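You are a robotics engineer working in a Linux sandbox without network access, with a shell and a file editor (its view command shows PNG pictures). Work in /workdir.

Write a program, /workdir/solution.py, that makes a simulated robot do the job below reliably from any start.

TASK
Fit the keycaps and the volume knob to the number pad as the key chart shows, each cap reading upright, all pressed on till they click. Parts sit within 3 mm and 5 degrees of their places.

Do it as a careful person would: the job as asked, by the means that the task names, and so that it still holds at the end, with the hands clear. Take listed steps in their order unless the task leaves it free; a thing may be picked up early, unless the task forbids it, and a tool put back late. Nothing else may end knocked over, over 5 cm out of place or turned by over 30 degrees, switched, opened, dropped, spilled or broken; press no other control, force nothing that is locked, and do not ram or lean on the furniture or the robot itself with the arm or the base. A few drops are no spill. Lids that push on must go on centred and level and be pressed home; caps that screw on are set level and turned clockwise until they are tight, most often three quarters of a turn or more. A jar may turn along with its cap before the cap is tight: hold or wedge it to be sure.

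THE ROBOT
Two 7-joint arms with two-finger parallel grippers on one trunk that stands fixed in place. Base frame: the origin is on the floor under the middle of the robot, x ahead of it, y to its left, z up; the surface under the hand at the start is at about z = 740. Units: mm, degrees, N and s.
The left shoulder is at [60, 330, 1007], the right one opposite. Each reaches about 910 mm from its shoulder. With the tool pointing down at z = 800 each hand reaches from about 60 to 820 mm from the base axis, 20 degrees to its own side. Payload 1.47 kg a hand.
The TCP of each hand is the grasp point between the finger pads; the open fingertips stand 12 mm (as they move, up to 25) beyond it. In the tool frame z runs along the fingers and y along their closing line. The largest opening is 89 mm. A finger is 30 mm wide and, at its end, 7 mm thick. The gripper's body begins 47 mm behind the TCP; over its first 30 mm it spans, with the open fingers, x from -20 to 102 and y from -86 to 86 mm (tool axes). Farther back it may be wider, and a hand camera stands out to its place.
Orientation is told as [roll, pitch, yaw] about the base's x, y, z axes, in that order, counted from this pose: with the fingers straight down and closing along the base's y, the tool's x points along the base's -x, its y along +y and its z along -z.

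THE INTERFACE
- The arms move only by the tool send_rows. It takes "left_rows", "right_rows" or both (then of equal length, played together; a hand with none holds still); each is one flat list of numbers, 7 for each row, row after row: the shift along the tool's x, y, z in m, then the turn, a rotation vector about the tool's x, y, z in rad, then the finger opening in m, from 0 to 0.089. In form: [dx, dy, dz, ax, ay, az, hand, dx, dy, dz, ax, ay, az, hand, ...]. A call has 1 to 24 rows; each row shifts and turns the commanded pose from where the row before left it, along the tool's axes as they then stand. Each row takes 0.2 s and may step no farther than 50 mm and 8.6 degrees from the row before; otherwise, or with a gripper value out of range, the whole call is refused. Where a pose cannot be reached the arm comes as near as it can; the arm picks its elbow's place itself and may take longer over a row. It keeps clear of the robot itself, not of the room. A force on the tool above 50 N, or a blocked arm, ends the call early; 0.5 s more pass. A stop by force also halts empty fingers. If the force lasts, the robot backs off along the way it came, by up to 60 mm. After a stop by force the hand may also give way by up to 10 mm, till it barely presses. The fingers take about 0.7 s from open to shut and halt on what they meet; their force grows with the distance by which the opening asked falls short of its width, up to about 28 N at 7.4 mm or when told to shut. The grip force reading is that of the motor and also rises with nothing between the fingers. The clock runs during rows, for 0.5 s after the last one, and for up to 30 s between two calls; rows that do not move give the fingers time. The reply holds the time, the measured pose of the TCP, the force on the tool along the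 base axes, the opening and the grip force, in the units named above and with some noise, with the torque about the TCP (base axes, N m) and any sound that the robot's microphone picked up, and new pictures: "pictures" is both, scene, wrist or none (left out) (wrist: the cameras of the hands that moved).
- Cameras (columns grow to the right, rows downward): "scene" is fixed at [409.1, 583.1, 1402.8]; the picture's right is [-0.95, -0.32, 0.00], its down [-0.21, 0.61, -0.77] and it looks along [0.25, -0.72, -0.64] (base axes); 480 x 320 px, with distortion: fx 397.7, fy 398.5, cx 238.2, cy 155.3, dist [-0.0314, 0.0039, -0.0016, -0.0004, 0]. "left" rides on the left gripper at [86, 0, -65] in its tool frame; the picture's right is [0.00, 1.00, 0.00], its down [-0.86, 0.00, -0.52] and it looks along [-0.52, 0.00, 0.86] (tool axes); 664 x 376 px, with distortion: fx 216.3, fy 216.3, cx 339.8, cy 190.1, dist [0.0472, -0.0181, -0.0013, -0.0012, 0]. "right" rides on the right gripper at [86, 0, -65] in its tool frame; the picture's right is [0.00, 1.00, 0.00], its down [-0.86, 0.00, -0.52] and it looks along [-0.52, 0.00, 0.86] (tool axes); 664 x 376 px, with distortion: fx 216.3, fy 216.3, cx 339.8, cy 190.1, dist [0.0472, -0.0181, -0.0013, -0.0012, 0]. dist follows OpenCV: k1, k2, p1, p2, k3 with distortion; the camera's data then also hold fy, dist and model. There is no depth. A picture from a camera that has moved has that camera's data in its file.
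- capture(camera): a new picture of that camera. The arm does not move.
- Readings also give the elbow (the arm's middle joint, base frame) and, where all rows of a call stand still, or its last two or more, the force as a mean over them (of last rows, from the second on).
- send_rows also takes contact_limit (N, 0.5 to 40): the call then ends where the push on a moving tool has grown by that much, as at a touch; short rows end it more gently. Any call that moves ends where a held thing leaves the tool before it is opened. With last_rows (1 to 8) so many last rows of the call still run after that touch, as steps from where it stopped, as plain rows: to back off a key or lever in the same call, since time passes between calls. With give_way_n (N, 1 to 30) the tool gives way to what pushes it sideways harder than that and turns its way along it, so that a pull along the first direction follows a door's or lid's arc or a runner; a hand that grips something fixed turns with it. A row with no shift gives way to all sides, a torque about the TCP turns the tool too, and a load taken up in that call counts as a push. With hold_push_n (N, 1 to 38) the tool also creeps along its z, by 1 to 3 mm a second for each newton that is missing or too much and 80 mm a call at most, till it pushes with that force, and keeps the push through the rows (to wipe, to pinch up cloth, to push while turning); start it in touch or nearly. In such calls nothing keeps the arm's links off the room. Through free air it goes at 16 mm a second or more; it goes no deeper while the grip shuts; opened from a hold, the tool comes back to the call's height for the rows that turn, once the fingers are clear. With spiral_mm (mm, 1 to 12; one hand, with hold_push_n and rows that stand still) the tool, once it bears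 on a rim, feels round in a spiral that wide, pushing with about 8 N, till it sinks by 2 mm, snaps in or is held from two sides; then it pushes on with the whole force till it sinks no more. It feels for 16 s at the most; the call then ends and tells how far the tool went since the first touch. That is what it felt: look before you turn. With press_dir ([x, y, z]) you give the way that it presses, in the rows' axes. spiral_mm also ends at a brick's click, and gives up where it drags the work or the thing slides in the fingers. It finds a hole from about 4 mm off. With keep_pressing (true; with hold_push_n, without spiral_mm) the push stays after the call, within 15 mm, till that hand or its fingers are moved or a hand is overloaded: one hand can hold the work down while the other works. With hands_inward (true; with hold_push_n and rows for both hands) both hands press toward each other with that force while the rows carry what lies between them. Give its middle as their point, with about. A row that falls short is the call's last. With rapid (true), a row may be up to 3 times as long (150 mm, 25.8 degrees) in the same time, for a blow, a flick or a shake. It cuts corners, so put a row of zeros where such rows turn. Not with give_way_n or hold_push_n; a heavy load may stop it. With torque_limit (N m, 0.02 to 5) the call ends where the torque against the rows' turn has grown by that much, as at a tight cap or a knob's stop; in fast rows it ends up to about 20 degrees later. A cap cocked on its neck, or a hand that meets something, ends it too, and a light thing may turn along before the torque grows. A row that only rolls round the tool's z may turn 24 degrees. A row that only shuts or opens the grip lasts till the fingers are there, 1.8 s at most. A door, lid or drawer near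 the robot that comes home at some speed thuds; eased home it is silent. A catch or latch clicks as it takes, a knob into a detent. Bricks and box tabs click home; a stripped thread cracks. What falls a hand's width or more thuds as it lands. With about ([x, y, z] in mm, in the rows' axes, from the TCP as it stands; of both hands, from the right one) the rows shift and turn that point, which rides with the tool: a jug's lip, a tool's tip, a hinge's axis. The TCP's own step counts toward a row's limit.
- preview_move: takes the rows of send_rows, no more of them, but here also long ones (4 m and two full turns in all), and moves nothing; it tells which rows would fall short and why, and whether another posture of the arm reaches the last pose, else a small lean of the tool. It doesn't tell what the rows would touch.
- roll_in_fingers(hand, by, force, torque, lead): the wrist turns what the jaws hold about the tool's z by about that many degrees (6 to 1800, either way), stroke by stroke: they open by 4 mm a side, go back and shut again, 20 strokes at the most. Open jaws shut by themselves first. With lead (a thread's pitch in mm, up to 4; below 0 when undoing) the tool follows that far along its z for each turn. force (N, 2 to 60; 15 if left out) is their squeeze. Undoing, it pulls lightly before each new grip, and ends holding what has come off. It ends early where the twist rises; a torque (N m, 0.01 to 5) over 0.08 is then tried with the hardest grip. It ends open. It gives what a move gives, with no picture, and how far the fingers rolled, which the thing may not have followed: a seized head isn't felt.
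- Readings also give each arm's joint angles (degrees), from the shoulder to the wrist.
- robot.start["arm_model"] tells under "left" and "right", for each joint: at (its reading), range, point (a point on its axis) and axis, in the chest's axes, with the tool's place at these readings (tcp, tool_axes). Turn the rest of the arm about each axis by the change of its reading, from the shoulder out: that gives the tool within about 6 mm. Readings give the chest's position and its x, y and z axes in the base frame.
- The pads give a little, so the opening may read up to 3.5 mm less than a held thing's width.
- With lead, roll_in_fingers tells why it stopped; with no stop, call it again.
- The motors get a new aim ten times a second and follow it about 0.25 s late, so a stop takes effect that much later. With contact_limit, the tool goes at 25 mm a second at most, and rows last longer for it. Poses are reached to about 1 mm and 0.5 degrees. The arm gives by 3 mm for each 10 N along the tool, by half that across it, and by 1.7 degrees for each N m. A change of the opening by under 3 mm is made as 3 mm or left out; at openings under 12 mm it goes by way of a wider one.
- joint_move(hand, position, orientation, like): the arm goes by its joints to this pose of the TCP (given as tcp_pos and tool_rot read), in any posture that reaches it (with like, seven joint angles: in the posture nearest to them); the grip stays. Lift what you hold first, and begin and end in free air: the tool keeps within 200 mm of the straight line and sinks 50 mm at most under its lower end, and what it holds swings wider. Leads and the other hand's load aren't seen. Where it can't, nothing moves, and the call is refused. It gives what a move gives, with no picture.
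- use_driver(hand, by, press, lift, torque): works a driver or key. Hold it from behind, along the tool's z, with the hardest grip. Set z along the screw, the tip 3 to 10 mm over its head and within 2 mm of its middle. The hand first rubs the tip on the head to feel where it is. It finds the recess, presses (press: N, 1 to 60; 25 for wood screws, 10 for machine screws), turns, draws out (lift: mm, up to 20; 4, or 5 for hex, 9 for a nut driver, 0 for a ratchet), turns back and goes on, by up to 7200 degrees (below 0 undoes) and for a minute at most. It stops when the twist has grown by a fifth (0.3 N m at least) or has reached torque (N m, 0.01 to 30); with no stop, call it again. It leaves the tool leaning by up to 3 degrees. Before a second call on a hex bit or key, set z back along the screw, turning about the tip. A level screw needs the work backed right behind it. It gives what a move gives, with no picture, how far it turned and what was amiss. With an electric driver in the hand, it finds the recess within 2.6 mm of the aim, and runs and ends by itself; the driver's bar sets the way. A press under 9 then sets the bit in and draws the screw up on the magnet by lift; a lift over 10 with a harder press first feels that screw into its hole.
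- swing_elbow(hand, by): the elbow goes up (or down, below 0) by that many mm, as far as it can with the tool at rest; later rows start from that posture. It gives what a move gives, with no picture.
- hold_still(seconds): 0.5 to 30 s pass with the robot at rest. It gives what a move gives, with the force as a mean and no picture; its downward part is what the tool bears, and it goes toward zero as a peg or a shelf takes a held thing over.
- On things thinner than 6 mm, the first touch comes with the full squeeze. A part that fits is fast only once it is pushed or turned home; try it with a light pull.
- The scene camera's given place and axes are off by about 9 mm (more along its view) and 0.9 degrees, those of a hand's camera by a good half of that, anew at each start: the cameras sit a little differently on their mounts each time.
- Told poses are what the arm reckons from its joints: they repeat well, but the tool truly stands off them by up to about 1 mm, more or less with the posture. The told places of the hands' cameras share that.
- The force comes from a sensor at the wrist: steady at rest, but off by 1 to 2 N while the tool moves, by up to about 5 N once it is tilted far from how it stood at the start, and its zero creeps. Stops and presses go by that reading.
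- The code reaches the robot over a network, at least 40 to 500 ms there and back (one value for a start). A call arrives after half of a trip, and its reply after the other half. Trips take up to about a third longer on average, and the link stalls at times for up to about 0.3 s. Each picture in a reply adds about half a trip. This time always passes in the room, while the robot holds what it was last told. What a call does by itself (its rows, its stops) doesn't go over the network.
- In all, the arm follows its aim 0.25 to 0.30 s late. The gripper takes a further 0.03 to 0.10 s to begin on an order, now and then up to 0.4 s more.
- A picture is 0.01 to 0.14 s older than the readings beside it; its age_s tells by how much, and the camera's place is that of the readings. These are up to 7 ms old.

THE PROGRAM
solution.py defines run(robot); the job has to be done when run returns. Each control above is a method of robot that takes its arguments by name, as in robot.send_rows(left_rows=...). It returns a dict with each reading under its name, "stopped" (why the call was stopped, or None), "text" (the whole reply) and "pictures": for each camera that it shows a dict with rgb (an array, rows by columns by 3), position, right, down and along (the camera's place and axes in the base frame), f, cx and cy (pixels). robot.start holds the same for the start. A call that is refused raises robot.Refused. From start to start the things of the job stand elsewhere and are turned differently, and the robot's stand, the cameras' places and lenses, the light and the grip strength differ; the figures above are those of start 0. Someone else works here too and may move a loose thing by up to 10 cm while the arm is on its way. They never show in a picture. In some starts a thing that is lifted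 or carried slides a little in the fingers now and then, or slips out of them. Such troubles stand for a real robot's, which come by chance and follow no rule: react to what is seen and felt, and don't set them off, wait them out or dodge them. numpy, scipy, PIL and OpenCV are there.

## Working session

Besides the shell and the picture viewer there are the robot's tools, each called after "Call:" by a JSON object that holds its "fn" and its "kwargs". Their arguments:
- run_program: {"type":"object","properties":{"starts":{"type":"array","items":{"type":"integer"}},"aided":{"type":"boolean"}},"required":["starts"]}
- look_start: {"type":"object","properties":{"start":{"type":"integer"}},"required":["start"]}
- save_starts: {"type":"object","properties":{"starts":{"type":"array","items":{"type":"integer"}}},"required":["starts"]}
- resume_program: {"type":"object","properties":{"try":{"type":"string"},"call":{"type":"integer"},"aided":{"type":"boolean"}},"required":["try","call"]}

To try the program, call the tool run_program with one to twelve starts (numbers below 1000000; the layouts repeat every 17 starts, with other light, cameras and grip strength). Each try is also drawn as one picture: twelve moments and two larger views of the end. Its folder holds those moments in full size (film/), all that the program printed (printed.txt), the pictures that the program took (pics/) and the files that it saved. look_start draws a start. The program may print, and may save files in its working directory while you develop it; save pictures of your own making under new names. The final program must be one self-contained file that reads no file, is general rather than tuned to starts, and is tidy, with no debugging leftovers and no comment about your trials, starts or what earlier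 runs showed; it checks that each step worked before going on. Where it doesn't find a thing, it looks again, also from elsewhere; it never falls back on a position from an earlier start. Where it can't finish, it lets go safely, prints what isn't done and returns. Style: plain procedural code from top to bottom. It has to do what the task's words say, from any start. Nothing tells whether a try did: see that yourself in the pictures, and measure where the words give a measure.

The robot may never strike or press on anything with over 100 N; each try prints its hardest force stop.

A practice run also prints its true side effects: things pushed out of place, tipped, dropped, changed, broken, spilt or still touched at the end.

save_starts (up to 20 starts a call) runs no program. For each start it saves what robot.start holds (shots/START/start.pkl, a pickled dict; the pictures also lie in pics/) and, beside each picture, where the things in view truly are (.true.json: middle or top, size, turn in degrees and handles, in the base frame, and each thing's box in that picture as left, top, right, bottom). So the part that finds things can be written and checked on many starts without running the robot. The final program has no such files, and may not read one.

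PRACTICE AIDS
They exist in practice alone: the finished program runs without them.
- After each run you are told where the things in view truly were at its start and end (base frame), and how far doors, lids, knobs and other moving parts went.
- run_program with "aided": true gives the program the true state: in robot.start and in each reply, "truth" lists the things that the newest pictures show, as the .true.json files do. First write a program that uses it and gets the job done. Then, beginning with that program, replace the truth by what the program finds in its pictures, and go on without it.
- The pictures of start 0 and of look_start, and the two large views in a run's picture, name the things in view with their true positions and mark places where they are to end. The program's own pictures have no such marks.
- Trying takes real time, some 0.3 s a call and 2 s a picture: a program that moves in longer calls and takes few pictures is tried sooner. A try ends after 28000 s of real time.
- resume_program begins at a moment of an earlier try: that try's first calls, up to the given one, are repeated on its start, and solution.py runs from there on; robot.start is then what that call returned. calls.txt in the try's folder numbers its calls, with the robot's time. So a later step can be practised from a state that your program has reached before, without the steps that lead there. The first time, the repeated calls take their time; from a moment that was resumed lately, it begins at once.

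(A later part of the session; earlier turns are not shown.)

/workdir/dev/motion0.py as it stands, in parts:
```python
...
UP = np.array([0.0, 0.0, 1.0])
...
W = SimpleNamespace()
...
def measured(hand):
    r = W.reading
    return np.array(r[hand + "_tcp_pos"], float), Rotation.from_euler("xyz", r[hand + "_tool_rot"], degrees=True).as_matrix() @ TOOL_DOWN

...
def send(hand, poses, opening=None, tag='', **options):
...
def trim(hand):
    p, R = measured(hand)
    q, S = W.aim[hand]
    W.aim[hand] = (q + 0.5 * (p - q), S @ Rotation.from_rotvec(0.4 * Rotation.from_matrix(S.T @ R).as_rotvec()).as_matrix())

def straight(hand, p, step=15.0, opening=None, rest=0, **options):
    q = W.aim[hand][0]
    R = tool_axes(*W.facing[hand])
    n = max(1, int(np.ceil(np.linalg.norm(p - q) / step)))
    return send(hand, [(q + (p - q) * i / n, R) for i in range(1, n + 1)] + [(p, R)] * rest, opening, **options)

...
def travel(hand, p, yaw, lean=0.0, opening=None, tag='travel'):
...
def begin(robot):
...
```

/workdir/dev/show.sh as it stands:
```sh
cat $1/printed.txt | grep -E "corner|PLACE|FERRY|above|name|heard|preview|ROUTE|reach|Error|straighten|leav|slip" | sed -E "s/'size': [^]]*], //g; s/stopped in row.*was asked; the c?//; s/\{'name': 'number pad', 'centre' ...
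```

```bash
cd /workdir; sh dev/show.sh $(ls -d runs/* | tail -1)
```

```text
  t17.2 l straighten [  14.   17.    0.  106.    0.   58. -150.] [583.0, 194.8, 910.0] [-0.1, -0.1, 15.5] F [-0.1, -0.3, 0.1] w 88.9 J [15, 16, 0, 106, 0, 58, -150]  
PLACE four left 0 0
    {'four keycap', [694.0, 24.0, 789.0], 'yaw': 42.0, 'tilt': 0, [783.0, 795.0]}
   above home 1.5
    {'four keycap', [693.0, 23.0, 766.0], 'yaw': 42.0, 'tilt': 0, [760.0, 772.0]}
   above home 0.7999999999999545
   above home 0.7999999999999545
  t82.1 l press [694.2, 22.4, 795.2] [-0.4, 0.0, 42.2] F [-12.9, 6.2, 26.5] w 0.0 J [23, 61, 6, 51, -6, 67, -110]  ['heard: snap']
   above home -0.5
    {'four keycap', [693.0, 22.0, 765.0], 'yaw': 42.0, 'tilt': 0, [759.0, 771.0]} PAD: [715.0, 48.0, 754.0], 'yaw': 42.0, 'tilt': 0, [740.0, 768.0]}
FERRY six left 90 12
PLACE six left 90 -12
    {'six keycap', [726.0, 53.0, 791.0], 'yaw': 43.0, 'tilt': 0, [785.0, 797.0]}
   above home 1.3276346193885047
    {'six keycap', [726.0, 52.0, 766.0], 'yaw': 42.0, 'tilt': 0, [760.0, 772.0]}
   above home 1.1276346193884592
   above home -0.3723653806115408
   above home -1.1723653806114953
    {'six keycap', [726.0, 52.0, 764.0], 'yaw': 41.0, 'tilt': 0, [758.0, 770.0]} PAD: [715.0, 48.0, 754.0], 'yaw': 42.0, 'tilt': 0, [740.0, 768.0]}
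PLACE eight left 0 0
    {'eight keycap', [696.0, 54.0, 790.0], 'yaw': 42.0, 'tilt': 0, [784.0, 796.0]}
   above home 2.8999999999999773
    {'eight keycap', [695.0, 53.0, 766.0], 'yaw': 42.0, 'tilt': 0, [760.0, 772.0]}
  t180.5 l press [695.6, 53.2, 795.6] [0.1, -0.2, 42.2] F [-0.1, 0.4, 0.7] w 0.0 J [20, 58, 7, 58, -6, 64, -112] STOP  ['heard: snap']
   above home -0.10000000000002274
    {'eight keycap', [695.0, 53.0, 765.0], 'yaw': 42.0, 'tilt': 0, [759.0, 771.0]} PAD: [715.0, 48.0, 754.0], 'yaw': 42.0, 'tilt': 0, [740.0, 768.0]}
PLACE two left 90 -12
    {'two keycap', [724.0, 22.0, 791.0], 'yaw': 42.0, 'tilt': 0, [785.0, 797.0]}
   above home 0.6276346193884592
    {'two keycap', [725.0, 21.0, 766.0], 'yaw': 42.0, 'tilt': 0, [760.0, 772.0]}
   above home 0.9276346193885274
   above home -0.3723653806115408
   above home -0.4723653806115635
    {'two keycap', [725.0, 21.0, 766.0], 'yaw': 42.0, 'tilt': 0, [760.0, 772.0]} PAD: [715.0, 48.0, 754.0], 'yaw': 42.0, 'tilt': 0, [740.0, 768.0]}
PLACE five left 90 -12
    {'five keycap', [709.0, 38.0, 791.0], 'yaw': 41.0, 'tilt': 0, [785.0, 797.0]}
   above home 1.9276346193885274
    {'five keycap', [710.0, 37.0, 766.0], 'yaw': 40.0, 'tilt': 0, [760.0, 772.0]}
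   above home 1.0276346193884365
  t253.1 l press [717.0, 29.8, 798.0] [-0.2, 12.0, 132.1] F [-1.0, 0.2, 3.2] w 0.0 J [27, 54, -6, 67, 12, 48, -31] STOP  ['heard: snap']
   above home -0.27236538061151805
    {'five keycap', [710.0, 37.0, 765.0], 'yaw': 42.0, 'tilt': 0, [759.0, 771.0]} PAD: [715.0, 48.0, 754.0], 'yaw': 42.0, 'tilt': 0, [740.0, 768.0]}
PLACE seven left 0 0
    {'seven keycap', [679.0, 40.0, 788.0], 'yaw': 42.0, 'tilt': 1, [782.0, 794.0]}
   above home 2.599999999999909
    {'seven keycap', [679.0, 39.0, 766.0], 'yaw': 42.0, 'tilt': 0, [760.0, 772.0]}
   above home 1.099999999999909
  t307.8 l press [678.7, 38.5, 795.5] [-0.1, 0.0, 41.8] F [-1.1, 0.5, 1.2] w 0.0 J [13, 57, 22, 63, -20, 64, -104] STOP  ['heard: snap']
   above home -0.20000000000004547
    {'seven keycap', [679.0, 39.0, 765.0], 'yaw': 42.0, 'tilt': 0, [759.0, 771.0]} PAD: [715.0, 48.0, 754.0], 'yaw': 42.0, 'tilt': 0, [740.0, 768.0]}
PLACE nine left 0 0
    {'nine keycap', [711.0, 69.0, 791.0], 'yaw': 42.0, 'tilt': 0, [785.0, 797.0]}
   above home 3.2999999999999545
    {'nine keycap', [712.0, 68.0, 766.0], 'yaw': 43.0, 'tilt': 0, [760.0, 772.0]}
   above home 0.8999999999999773
  t342.1 l press [711.6, 68.2, 795.3] [-0.3, 0.0, 42.1] F [-1.2, 0.3, 2.2] w 0.0 J [9, 63, 26, 53, -25, 69, -106] STOP  ['heard: snap']
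   above home -0.40000000000009095
    {'nine keycap', [712.0, 68.0, 765.0], 'yaw': 42.0, 'tilt': 0, [759.0, 771.0]} PAD: [715.0, 48.0, 754.0], 'yaw': 42.0, 'tilt': 0, [740.0, 768.0]}
PLACE one right 180 -12
    {'one keycap', [708.0, 6.0, 791.0], 'yaw': 42.0, 'tilt': 0, [785.0, 797.0]}
   above home 1.6276346193884592
    {'one keycap', [707.0, 7.0, 766.0], 'yaw': 43.0, 'tilt': 0, [760.0, 772.0]}
   above home 0.12763461938845921
   above home -1.4723653806115635
   above home -1.5723653806114726
    {'one keycap', [707.0, 7.0, 766.0], 'yaw': 41.0, 'tilt': 0, [760.0, 772.0]} PAD: [714.0, 49.0, 754.0], 'yaw': 41.0, 'tilt': 0, [740.0, 768.0]}
PLACE three left 90 -12
    {'three keycap', [739.0, 38.0, 790.0], 'yaw': 41.0, 'tilt': 0, [784.0, 796.0]}
   above home 1.5276346193884365
    {'three keycap', [739.0, 35.0, 766.0], 'yaw': 38.0, 'tilt': 0, [760.0, 772.0]}
   above home 1.0276346193884365
   above home -0.1723653806114953
   above home -1.272365380611518
    {'three keycap', [739.0, 35.0, 764.0], 'yaw': 40.0, 'tilt': 0, [758.0, 770.0]} PAD: [713.0, 48.0, 754.0], 'yaw': 41.0, 'tilt': 0, [740.0, 768.0]}
PLACE point left 90 -18
    {'point keycap', [753.0, 18.0, 791.0], 'yaw': 40.0, 'tilt': 1, [784.0, 797.0]}
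   above home 0.8883321769968688
    {'point keycap', [754.0, 18.0, 766.0], 'yaw': 41.0, 'tilt': 0, [760.0, 772.0]}
   above home 0.8883321769968688
  t484.3 l press [757.8, 13.8, 798.5] [-0.4, 18.3, 130.8] F [-9.6, 3.9, 21.9] w 0.0 J [6, 67, 34, 54, -29, 50, -16]  ['heard: snap']
   above home -0.6116678230031312
    {'point keycap', [754.0, 18.0, 765.0], 'yaw': 41.0, 'tilt': 0, [759.0, 771.0]} PAD: [714.0, 48.0, 754.0], 'yaw': 41.0, 'tilt': 0, [740.0, 768.0]}
PLACE zero left 90 -12
    {'zero keycap', [447.0, 210.0, 746.0], 'yaw': 3.0, 'tilt': 0, [740.0, 752.0]}
   above home 0.4276346193885274
    {'zero keycap', [447.0, 210.0, 746.0], 'yaw': 3.0, 'tilt': 0, [740.0, 752.0]}
   above home -2.872365380611541
   above home -3.0723653806114726
   above home -3.0723653806114726
    {'zero keycap', [447.0, 210.0, 746.0], 'yaw': 3.0, 'tilt': 0, [740.0, 752.0]} PAD: [714.0, 48.0, 754.0], 'yaw': 41.0, 'tilt': 0, [740.0, 768.0]}
PLACE enter right 180 -24
    {'enter keycap', [665.0, -115.0, 746.0], 'yaw': -41.0, 'tilt': 0, [740.0, 752.0]}
   above home -1.8396860872021534
    {'enter keycap', [665.0, -115.0, 746.0], 'yaw': -41.0, 'tilt': 0, [740.0, 752.0]}
   above home -3.8396860872021534
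   above home -4.039686087202085
   above home -4.039686087202085
    {'enter keycap', [665.0, -115.0, 746.0], 'yaw': -41.0, 'tilt': 0, [740.0, 752.0]} PAD: [714.0, 48.0, 754.0], 'yaw': 41.0, 'tilt': 0, [740.0, 768.0]}
PLACE plus left 90 -12
    {'plus keycap', [741.0, 67.0, 791.0], 'yaw': 41.0, 'tilt': 0, [785.0, 797.0]}
   above home 0.8276346193885047
    {'plus keycap', [742.0, 66.0, 766.0], 'yaw': 39.0, 'tilt': 0, [760.0, 772.0]}
   above home 0.9276346193885274
  t615.9 l press [748.5, 58.9, 798.1] [-0.4, 11.8, 131.0] F [-0.5, -0.1, 2.3] w 0.0 J [12, 61, 16, 57, -10, 53, -25] STOP  ['heard: snap']
   above home -0.1723653806114953
    {'plus keycap', [742.0, 66.0, 765.0], 'yaw': 41.0, 'tilt': 0, [759.0, 771.0]} PAD: [714.0, 48.0, 754.0], 'yaw': 41.0, 'tilt': 0, [740.0, 768.0]}
PLACE minus left 180 -12
    {'minus keycap', [727.0, 83.0, 791.0], 'yaw': 42.0, 'tilt': 0, [785.0, 797.0]}
   above home 1.1276346193884592
    {'minus keycap', [729.0, 82.0, 766.0], 'yaw': 40.0, 'tilt': 0, [760.0, 772.0]}
  t651.5 l press [735.6, 88.6, 798.3] [0.0, 11.9, -139.0] F [-0.1, -0.1, 0.0] w 0.0 J [29, 59, -12, 58, 0, 58, 64] STOP  ['heard: snap']
   above home 0.027634619388436477
    {'minus keycap', [729.0, 82.0, 765.0], 'yaw': 40.0, 'tilt': 0, [759.0, 771.0]} PAD: [714.0, 48.0, 754.0], 'yaw': 40.0, 'tilt': 0, [740.0, 768.0]}
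PLACE volume left 0 0
    {'volume knob', [708.0, 105.0, 791.0], 'yaw': 40.0, 'tilt': 1, [783.0, 798.0]}
   above home 7.7000000000000455
    {'volume knob', [707.0, 107.0, 765.0], 'yaw': 32.0, 'tilt': 0, [757.0, 772.0]}
   above home -0.7999999999999545
   above home -0.7999999999999545
   above home -1.2000000000000455
    {'volume knob', [707.0, 107.0, 765.0], 'yaw': 32.0, 'tilt': 0, [757.0, 772.0]} PAD: [715.0, 47.0, 754.0], 'yaw': 40.0, 'tilt': 0, [740.0, 768.0]}
```

```bash
cd /workdir; ls runs; cat runs/008_start1/printed.txt | grep -E "PLACE|press|insert" | sed -E "s/stopped in row ([0-9]+).*was asked; the c?/row \1/; s/ J \[[^]]*\]//" | cut -c1-150
```

```text
002_start0
004_start10
005_start10
006_start1
007_start1
008_start1
PLACE four left 0 0
  t65.6 l insert [693.4, 22.4, 793.2] [0.0, -0.1, 42.2] F [0.5, -0.3, 0.5] w 15.2 STOP row 12 
  t74.3 l press [693.8, 23.1, 796.5] [0.0, -0.1, 42.2] F [-0.4, 0.0, 1.0] w 0.0 STOP row 15 
  t78.0 l press [694.1, 22.9, 796.5] [-0.2, -0.3, 42.2] F [-0.8, 0.3, 2.4] w 0.0 STOP row 16 
  t82.1 l press [694.2, 22.4, 795.2] [-0.4, 0.0, 42.2] F [-12.9, 6.2, 26.5] w 0.0  ['heard: snap']
PLACE six left 90 -12
  t133.6 l insert [728.5, 49.1, 795.6] [-0.1, 12.0, 131.9] F [0.0, 0.0, 0.4] w 15.2 STOP row 13 
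  t142.9 l press [732.9, 44.3, 799.4] [0.1, 11.8, 131.9] F [-0.7, 0.5, 1.5] w 0.0 STOP row 18 
  t147.5 l press [735.3, 43.2, 797.9] [-0.1, 12.0, 132.0] F [-1.7, 0.6, 2.7] w 0.0 STOP row 17 
  t151.3 l press [737.2, 42.4, 797.1] [-0.5, 12.3, 131.9] F [-9.1, 3.7, 22.1] w 0.0  
PLACE eight left 0 0
  t171.7 l insert [695.3, 53.0, 794.6] [0.1, -0.2, 42.2] F [-0.2, -0.3, 0.2] w 15.2 STOP row 11 
  t180.5 l press [695.6, 53.2, 795.6] [0.1, -0.2, 42.2] F [-0.1, 0.4, 0.7] w 0.0 STOP row 16 ['heard: snap']
PLACE two left 90 -12
  t201.5 l insert [727.1, 18.4, 794.9] [-0.1, 12.1, 132.1] F [-0.1, 0.0, 0.7] w 15.6 STOP row 13 
  t210.9 l press [731.7, 13.4, 799.2] [-0.1, 12.1, 131.6] F [-0.4, 0.4, 0.9] w 0.0 STOP row 18 
  t214.9 l press [733.5, 12.6, 797.9] [-0.4, 12.4, 131.6] F [-8.1, 3.5, 20.5] w 0.0  
  t215.7 l press [733.5, 12.6, 797.8] [-0.4, 12.5, 131.6] F [-8.0, 3.6, 20.4] w 0.0  
PLACE five left 90 -12
  t239.8 l insert [712.6, 34.3, 796.2] [0.0, 12.5, 132.1] F [2.0, -2.0, 0.3] w 15.2 STOP row 12 
  t249.1 l press [716.5, 30.1, 799.3] [-0.2, 12.0, 132.1] F [-0.9, 0.3, 2.7] w 0.0 STOP row 18 
  t253.1 l press [717.0, 29.8, 798.0] [-0.2, 12.0, 132.1] F [-1.0, 0.2, 3.2] w 0.0 STOP row 17 ['heard: snap']
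PLACE seven left 0 0
  t295.4 l insert [678.6, 38.8, 794.3] [-0.2, 0.0, 41.8] F [-0.1, -0.1, 0.9] w 15.2 STOP row 10 
  t304.1 l press [678.8, 38.7, 796.8] [-0.2, 0.0, 41.8] F [-0.6, 0.3, 1.4] w 0.0 STOP row 15 
  t307.8 l press [678.7, 38.5, 795.5] [-0.1, 0.0, 41.8] F [-1.1, 0.5, 1.2] w 0.0 STOP row 16 ['heard: snap']
PLACE nine left 0 0
  t329.4 l insert [711.4, 67.8, 795.0] [0.0, 0.2, 42.1] F [0.0, -0.1, 0.7] w 15.2 STOP row 11 
  t338.1 l press [711.5, 68.3, 796.6] [0.0, 0.2, 42.1] F [-0.8, 0.3, 1.0] w 0.0 STOP row 15 
  t342.1 l press [711.6, 68.2, 795.3] [-0.3, 0.0, 42.1] F [-1.2, 0.3, 2.2] w 0.0 STOP row 17 ['heard: snap']
PLACE one right 180 -12
  t367.3 r insert [711.2, 8.8, 795.9] [-0.1, 11.9, -137.9] F [0.6, 0.4, 0.7] w 15.2 STOP row 12
  t376.5 r press [714.1, 15.1, 798.4] [-0.1, 12.0, -137.9] F [-0.6, 0.0, 2.1] w 0.0 STOP row 17
  t380.4 r press [716.9, 17.0, 796.8] [0.2, 12.5, -137.8] F [-7.3, -2.8, 21.2] w 0.0  
  t381.2 r press [716.9, 17.0, 796.7] [0.2, 12.5, -137.8] F [-7.4, -2.7, 21.0] w 0.0  
PLACE three left 90 -12
  t419.7 l insert [742.1, 32.9, 795.8] [0.0, 11.9, 130.8] F [0.7, -0.4, 1.1] w 15.2 STOP row 12 
  t428.9 l press [745.4, 27.7, 799.3] [0.0, 11.9, 130.8] F [-0.6, 0.1, 1.0] w 0.0 STOP row 17 
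  t433.2 l press [746.9, 26.9, 798.1] [-0.3, 12.1, 130.9] F [-1.0, 0.5, 2.5] w 0.0 STOP row 17 
  t437.1 l press [749.6, 25.4, 797.0] [-0.5, 12.5, 131.0] F [-9.3, 3.7, 22.5] w 0.0  
PLACE point left 90 -18
  t471.1 l insert [753.7, 18.3, 796.0] [-0.2, 18.0, 130.7] F [-0.2, 0.4, 0.1] w 15.6 STOP row 12 
  t480.2 l press [757.7, 13.7, 800.0] [-0.2, 17.9, 130.7] F [-0.1, 0.1, 1.4] w 0.0 STOP row 17 
  t484.3 l press [757.8, 13.8, 798.5] [-0.4, 18.3, 130.8] F [-9.6, 3.9, 21.9] w 0.0  ['heard: snap']
PLACE zero left 90 -12
  t511.8 l insert [731.2, -5.8, 794.7] [0.2, 11.8, 131.1] F [-0.5, 0.0, 0.5] w 0.0 STOP row 13 
  t521.8 l press [736.0, -9.8, 795.4] [0.2, 11.7, 131.1] F [-0.2, 0.3, 0.2] w 0.0 STOP row 21 
  t525.3 l press [736.5, -10.3, 795.2] [0.0, 11.9, 131.2] F [-7.9, 4.5, 18.1] w 0.0  
  t526.1 l press [736.5, -10.3, 795.2] [0.0, 11.9, 131.2] F [-7.9, 4.7, 17.8] w 0.0  
PLACE enter right 180 -24
  t559.7 r insert [761.3, 40.5, 793.8] [0.1, 23.9, -139.0] F [-0.4, 0.0, 2.0] w 0.0  
  t569.6 r press [766.2, 44.5, 795.8] [0.2, 24.2, -139.0] F [-0.9, -0.1, 2.4] w 0.0 STOP row 21
  t572.8 r press [766.2, 44.6, 795.6] [0.2, 24.2, -139.0] F [-8.9, -4.6, 18.5] w 0.0  
  t573.7 r press [766.2, 44.7, 795.6] [0.2, 24.2, -139.0] F [-8.7, -4.5, 18.5] w 0.0  
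PLACE plus left 90 -12
  t602.4 l insert [744.6, 62.8, 795.1] [-0.2, 11.8, 130.9] F [0.4, -0.1, 0.3] w 15.6 STOP row 13 
  t611.5 l press [748.5, 59.1, 799.2] [-0.2, 11.8, 130.9] F [-0.4, 0.4, 1.5] w 0.0 STOP row 17 
  t615.9 l press [748.5, 58.9, 798.1] [-0.4, 11.8, 131.0] F [-0.5, -0.1, 2.3] w 0.0 STOP row 17 ['heard: snap']
PLACE minus left 180 -12
  t642.4 l insert [730.4, 84.8, 795.4] [0.0, 11.9, -139.0] F [0.3, -0.1, 0.7] w 15.2 STOP row 12 
  t651.5 l press [735.6, 88.6, 798.3] [0.0, 11.9, -139.0] F [-0.1, -0.1, 0.0] w 0.0 STOP row 17 ['heard: snap']
PLACE volume left 0 0
  t695.2 l insert [708.6, 106.0, 801.7] [0.1, 0.1, 39.8] F [-0.4, 0.4, -0.1] w 19.9 STOP row 7 
  t703.8 l press [709.2, 105.6, 797.2] [0.1, 0.1, 39.8] F [-0.5, 0.1, 0.6] w 0.0 STOP row 16 
  t707.8 l press [709.2, 105.7, 797.2] [-0.1, -0.1, 39.8] F [-0.9, 0.4, 2.4] w 0.0 STOP row 16 
  t711.6 l press [709.4, 105.5, 796.8] [-0.4, -0.2, 39.9] F [-10.9, 4.4, 25.1] w 0.0  
```

View /workdir/runs/008_start1/film.png

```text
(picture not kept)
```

```bash
cd /workdir; cat > dev/ex6.py <<'EOF'

def run(robot):
    begin(robot); W.chart_x[:] = 812
    h='left'
    travel('right', np.array([560, -500, 930.]), -50)
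    for p,yaw,lean in [((420,330),90,0),((600,330),90,0),((750,350),90,0),((790,370),183,-14)]:
        z=765+(3 if lean else 0)
        travel(h, np.array([*p, z+35.]), yaw, lean, 0)
        straight(h, np.array([*p, z+3.]), 12)
        straight(h, np.array([*p, z-5.]), 1.0, contact_limit=2, tag='touch')
        a=W.aim[h][0].copy(); r=(a-W.shoulder[h])*[1,1,0]; print('DIST',np.linalg.norm(r)); r/=np.linalg.norm(r); t=np.cross(UP,r)
        m0=measured(h)[0]
        for dz,dr,dt in [(4,0,0),(8,0,0),(12,0,0),(12,-1,0),(12,-2,0),(12,-3,0),(12,-4,0),(16,-5,0),(20,-6,0),(20,-6,2),(20,-6,0),(10,-3,0),(0,0,0)]:
            straight(h, a-dz*UP+dr*r+dt*t, 2, rest=2)
            F=np.array(W.reading[h+'_contact_force']); m=measured(h)[0]-m0
            print('K',dz,dr,dt,'Fr %.1f Ft %.1f Fz %.1f'%(F@r,F@t,F[2]),'moved r %.1f t %.1f z %.1f'%(m@r,m@t,m[2]))
        straight(h, a+35*UP)
    p=(750,350)
    travel(h, np.array([*p, 800.]), 90, 0, 0)
    for opts in [dict(hold_push_n=20), dict(hold_push_n=20,give_way_n=2)]:
        straight(h, np.array([*p, 767.]), 12)
        send(h,[W.aim[h]]*6,tag='HOLD %s'%opts,**opts); print(W.reading['text'][-400:])
        W.aim[h]=measured(h)
        straight(h, np.array([*p, 800.]), 12,rest=2); trim(h); trim(h)
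EOF
cat dev/motion0.py dev/ex6.py > solution.py
```

```text
(no output)
```

Call:
{"fn": "run_program", "kwargs": {"starts": [1]}}

```text
start 1: the program ran to its end; ended at 136 s after 85 calls; force stops 6, the hardest at 56 N; side effects: none; picture: runs/009_start1/film.png
truly, at the start (base frame, mm): number pad middle [715.0, 48.0, 754.0], turned 42.0 degrees; volume knob middle [490.0, -46.0, 747.0], turned -154.0 degrees; seven keycap middle [583.0, -28.0, 746.0], turned -144.0 degrees; eight keycap middle [728.0, 279.0, 746.0], turned 93.0 degrees; nine keycap middle [535.0, 151.0, 746.0], turned -36.0 degrees; minus keycap middle [552.0, 28.0, 746.0], turned -127.0 degrees; four keycap middle [553.0, 95.0, 746.0], turned -127.0 degrees; five keycap middle [617.0, 212.0, 746.0], turned -48.0 degrees; six keycap middle [764.0, 171.0, 746.0], turned -161.0 degrees; plus keycap middle [715.0, 199.0, 746.0], turned -7.0 degrees; one keycap middle [741.0, -149.0, 746.0], turned 79.0 degrees; two keycap middle [580.0, 147.0, 746.0], turned 13.0 degrees; three keycap middle [513.0, 38.0, 746.0], turned -168.0 degrees; enter keycap middle [665.0, -115.0, 746.0], turned -41.0 degrees; zero keycap middle [446.0, 210.0, 746.0], turned 3.0 degrees; point keycap middle [569.0, 200.0, 746.0], turned -120.0 degrees
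truly, at the end (base frame, mm): number pad middle [715.0, 48.0, 754.0], turned 42.0 degrees; volume knob middle [490.0, -46.0, 747.0], turned -154.0 degrees; seven keycap middle [583.0, -28.0, 746.0], turned -144.0 degrees; eight keycap middle [728.0, 279.0, 746.0], turned 93.0 degrees; nine keycap middle [535.0, 151.0, 746.0], turned -36.0 degrees; minus keycap middle [552.0, 28.0, 746.0], turned -127.0 degrees; four keycap middle [553.0, 95.0, 746.0], turned -127.0 degrees; five keycap middle [617.0, 212.0, 746.0], turned -48.0 degrees; six keycap middle [764.0, 171.0, 746.0], turned -161.0 degrees; plus keycap middle [715.0, 199.0, 746.0], turned -7.0 degrees; one keycap middle [741.0, -149.0, 746.0], turned 79.0 degrees; two keycap middle [580.0, 147.0, 746.0], turned 13.0 degrees; three keycap middle [513.0, 38.0, 746.0], turned -168.0 degrees; enter keycap middle [665.0, -115.0, 746.0], turned -41.0 degrees; zero keycap middle [446.0, 210.0, 746.0], turned 3.0 degrees; point keycap middle [569.0, 200.0, 746.0], turned -120.0 degrees
.0 z 0.1
  t118.4 l  [790.1, 369.5, 767.9] [0.1, 14.4, -176.9] F [-1.2, 0.7, 9.8] w 0.0 J [5, 57, -13, 69, 15, 41, -8]  ['stops so far: 6, the hardest at 56 N']
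K 10 -3 0 Fr -1.2 Ft 0.8 Fz 9.8 moved r -0.2 t -0.1 z 0.0
  t120.6 l  [790.3, 369.6, 767.9] [0.2, 13.9, -176.8] F [0.1, 0.3, 0.3] w 0.0 J [5, 58, -12, 68, 15, 42, -8]  ['stops so far: 6, the hardest at 56 N']
K 0 0 0 Fr 0.1 Ft 0.3 Fz 0.3 moved r 0.0 t 0.0 z 0.0
  t121.9 l  [790.3, 369.9, 803.1] [0.2, 13.9, -176.8] F [0.1, 0.2, 0.3] w 0.0 J [5, 54, -13, 68, 14, 45, -7]  ['stops so far: 6, the hardest at 56 N']
  t126.6 l travel [750.5, 350.4, 800.3] [0.0, 0.1, 90.1] F [0.2, 0.0, 0.1] w 0.0 J [-4, 56, 4, 60, -4, 64, -90]  ['stops so far: 6, the hardest at 56 N']
  t127.9 l  [750.6, 349.6, 767.6] [0.0, 0.1, 90.1] F [-0.1, 0.1, 0.3] w 0.0 J [-4, 59, 4, 60, -4, 61, -90]  ['stops so far: 6, the hardest at 56 N']
  t129.7 l HOLD {'hold_push_n': 20} [750.6, 349.6, 764.8] [0.0, 0.0, 90.1] F [-14.3, -0.1, 21.0] w 0.0 J [-4, 59, 4, 60, -4, 61, -90]  ['stops so far: 6, the hardest at 56 N']

right_ft_torque: [-0.11, -0.06, 0.0]
right_grip_width: 88.9
right_grip_force: 0.0
right_joint angles: [3.6, 14.1, -24.4, 106.9, 6.8, 60.5, -153.6]
right_elbow: [179.2, -344.0, 1279.0]
left joints allow a turn about the tool's z of: [100.0, -280.0]
chest position: [-0.7, -0.1, 1007.2]
chest axes: [[1.0, 0.0, 0.0008], [0.0, 1.0, 0.0002], [-0.0008, -0.0002, 1.0]]
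stops so far: 6, the hardest at 56 N
  t131.3 l  [749.1, 350.4, 786.1] [-0.1, 0.0, 89.6] F [-0.2, -0.2, -0.2] w 0.0 J [-4, 57, 5, 61, -5, 62, -90]  ['stops so far: 6, the hardest at 56 N']
  t132.4 l  [750.7, 349.5, 765.0] [-0.2, 0.0, 90.1] F [-0.8, 0.1, 2.5] w 0.0 J [-4, 59, 5, 61, -5, 60, -89]  ['stops so far: 6, the hardest at 56 N']
  t134.2 l HOLD {'hold_push_n': 20, 'give_way_n': 2} [750.5, 349.5, 765.0] [-0.6, 0.1, 90.1] F [-2.0, -0.1, 17.3] w 0.0 J [-4, 59, 5, 62, -5, 59, -89]  ['stops so far: 6, the hardest at 56 N']

right_ft_torque: [-0.03, -0.05, 0.0]
right_grip_width: 88.9
right_grip_force: 0.1
right_joint angles: [3.6, 14.1, -24.4, 106.9, 6.8, 60.5, -153.6]
right_elbow: [179.2, -344.0, 1279.0]
left joints allow a turn about the tool's z of: [100.0, -290.0]
chest position: [-0.4, -0.3, 1006.8]
chest axes: [[1.0, 0.0, 0.0005], [0.0, 1.0, 0.0002], [-0.0005, -0.0002, 1.0]]
stops so far: 6, the hardest at 56 N
  t135.9 l  [745.1, 350.0, 784.5] [1.1, -0.1, 90.1] F [-0.2, 0.0, 0.1] w 0.0 J [-4, 57, 5, 60, -5, 64, -89]  ['stops so far: 6, the hardest at 56 N']
```

```bash
cd /workdir; grep -E "^K|DIST" $(ls -d runs/* | tail -1)/printed.txt; grep -A9 HOLD $(ls -d runs/* | tail -1)/printed.txt | cut -c1-300 | grep -v -E "^(right|chest)"
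```

```text
DIST 360.10005554012344
K 4 0 0 Fr -6.6 Ft -0.3 Fz 16.9 moved r 0.1 t 0.1 z -0.1
K 8 0 0 Fr -13.4 Ft -1.0 Fz 33.4 moved r 0.1 t 0.1 z -0.1
K 12 0 0 Fr -1.3 Ft 1.1 Fz 4.4 moved r 1.8 t 1.4 z -0.1
K 12 -1 0 Fr -12.5 Ft 3.2 Fz 47.0 moved r 1.5 t 1.4 z -0.2
K 12 -2 0 Fr -3.3 Ft 0.0 Fz 6.9 moved r 2.2 t 1.9 z -0.2
K 12 -3 0 Fr -9.0 Ft 4.0 Fz 45.4 moved r 2.0 t 1.9 z -0.2
K 12 -4 0 Fr -8.4 Ft 4.6 Fz 48.2 moved r 1.9 t 1.9 z -0.2
K 16 -5 0 Fr -4.4 Ft -1.2 Fz 7.8 moved r 2.1 t 1.7 z -0.1
K 20 -6 0 Fr -4.1 Ft -1.4 Fz 8.1 moved r 2.4 t 2.5 z -0.2
K 20 -6 2 Fr -4.2 Ft -1.5 Fz 7.9 moved r 2.6 t 3.4 z 0.0
K 20 -6 0 Fr -3.4 Ft -0.6 Fz 8.0 moved r 3.3 t 4.6 z 0.2
K 10 -3 0 Fr -4.0 Ft 7.2 Fz 38.9 moved r 3.2 t 4.6 z 0.1
K 0 0 0 Fr 0.7 Ft 3.0 Fz 5.3 moved r 0.8 t 1.8 z 0.0
DIST 540.1000370301783
K 4 0 0 Fr -3.8 Ft -0.3 Fz 7.9 moved r 0.1 t -0.0 z -0.1
K 8 0 0 Fr -8.1 Ft 0.0 Fz 15.7 moved r 0.1 t -0.0 z -0.1
K 12 0 0 Fr -12.2 Ft 0.0 Fz 23.5 moved r 0.1 t -0.0 z -0.1
K 12 -1 0 Fr -10.1 Ft 0.2 Fz 22.3 moved r 0.0 t 0.0 z -0.1
K 12 -2 0 Fr -8.0 Ft 0.4 Fz 21.2 moved r 0.0 t 0.0 z -0.1
K 12 -3 0 Fr -5.7 Ft 0.6 Fz 20.2 moved r -0.1 t 0.0 z -0.1
K 12 -4 0 Fr -2.9 Ft -0.4 Fz 18.7 moved r -0.2 t 0.0 z -0.1
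K 16 -5 0 Fr -5.0 Ft 0.0 Fz 25.4 moved r -0.2 t 0.0 z -0.1
K 20 -6 0 Fr -7.3 Ft 0.3 Fz 32.0 moved r -0.3 t 0.0 z -0.1
K 20 -6 2 Fr -8.3 Ft -1.9 Fz 32.6 moved r -0.2 t 0.0 z -0.1
K 20 -6 0 Fr -7.4 Ft 0.2 Fz 32.3 moved r -0.3 t 0.0 z -0.1
K 10 -3 0 Fr -3.2 Ft 0.7 Fz 16.0 moved r -0.1 t 0.0 z -0.1
K 0 0 0 Fr 0.3 Ft -0.2 Fz 0.4 moved r 0.0 t 0.0 z 0.0
DIST 690.3955750147882
K 4 0 0 Fr -3.9 Ft 0.2 Fz 6.5 moved r 0.0 t 0.0 z 0.0
K 8 0 0 Fr -7.8 Ft 0.2 Fz 12.0 moved r 0.0 t 0.0 z 0.0
K 12 0 0 Fr -11.9 Ft 0.3 Fz 17.8 moved r 0.0 t 0.0 z 0.0
K 12 -1 0 Fr -12.1 Ft 0.2 Fz 18.0 moved r 0.0 t 0.0 z 0.0
K 12 -2 0 Fr -9.0 Ft -0.4 Fz 16.5 moved r -0.1 t 0.0 z 0.0
K 12 -3 0 Fr -7.0 Ft -0.4 Fz 15.7 moved r -0.1 t 0.0 z 0.0
K 12 -4 0 Fr -4.2 Ft -0.3 Fz 14.8 moved r -0.2 t 0.0 z 0.0
K 16 -5 0 Fr -5.2 Ft -0.0 Fz 19.7 moved r -0.3 t 0.0 z 0.0
K 20 -6 0 Fr -6.8 Ft 0.1 Fz 24.3 moved r -0.4 t 0.0 z -0.1
K 20 -6 2 Fr -6.0 Ft -1.7 Fz 24.2 moved r -0.4 t 0.0 z -0.1
K 20 -6 0 Fr -6.7 Ft 0.1 Fz 24.4 moved r -0.3 t 0.0 z -0.1
K 10 -3 0 Fr -4.8 Ft -0.5 Fz 12.8 moved r -0.1 t 0.0 z 0.0
K 0 0 0 Fr -0.1 Ft -0.2 Fz 0.0 moved r 0.9 t 0.2 z 1.1
DIST 731.2058875583539
K 4 0 0 Fr -3.4 Ft 0.4 Fz 5.3 moved r 0.0 t 0.0 z 0.0
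K 8 0 0 Fr -6.6 Ft 0.3 Fz 10.4 moved r 0.1 t -0.0 z -0.1
K 12 0 0 Fr -10.3 Ft 0.3 Fz 15.7 moved r 0.1 t -0.0 z -0.1
K 12 -1 0 Fr -8.0 Ft 0.1 Fz 15.0 moved r 0.0 t 0.0 z 0.0
K 12 -2 0 Fr -6.1 Ft 0.4 Fz 13.9 moved r -0.1 t 0.0 z 0.0
K 12 -3 0 Fr -2.7 Ft -0.1 Fz 12.5 moved r -0.2 t 0.0 z 0.0
K 12 -4 0 Fr -0.1 Ft 0.2 Fz 11.5 moved r -0.3 t 0.0 z 0.1
K 16 -5 0 Fr -1.2 Ft -0.0 Fz 15.7 moved r -0.4 t 0.0 z 0.1
K 20 -6 0 Fr -2.6 Ft 0.1 Fz 19.7 moved r -0.5 t -0.1 z 0.1
K 20 -6 2 Fr -4.2 Ft -1.7 Fz 20.4 moved r -0.4 t 0.0 z 0.1
K 20 -6 0 Fr -2.7 Ft -0.2 Fz 20.1 moved r -0.5 t 0.0 z 0.1
K 10 -3 0 Fr -1.2 Ft 0.8 Fz 9.8 moved r -0.2 t -0.1 z 0.0
K 0 0 0 Fr 0.1 Ft 0.3 Fz 0.3 moved r 0.0 t 0.0 z 0.0
  t129.7 l HOLD {'hold_push_n': 20} [750.6, 349.6, 764.8] [0.0, 0.0, 90.1] F [-14.3, -0.1, 21.0] w 0.0 J [-4, 59, 4, 60, -4, 61, -90]  ['stops so far: 6, the hardest at 56 N']

left joints allow a turn about the tool's z of: [100.0, -280.0]
--
  t134.2 l HOLD {'hold_push_n': 20, 'give_way_n': 2} [750.5, 349.5, 765.0] [-0.6, 0.1, 90.1] F [-2.0, -0.1, 17.3] w 0.0 J [-4, 59, 5, 62, -5, 59, -89]  ['stops so far: 6, the hardest at 56 N']

left joints allow a turn about the tool's z of: [100.0, -290.0]
```

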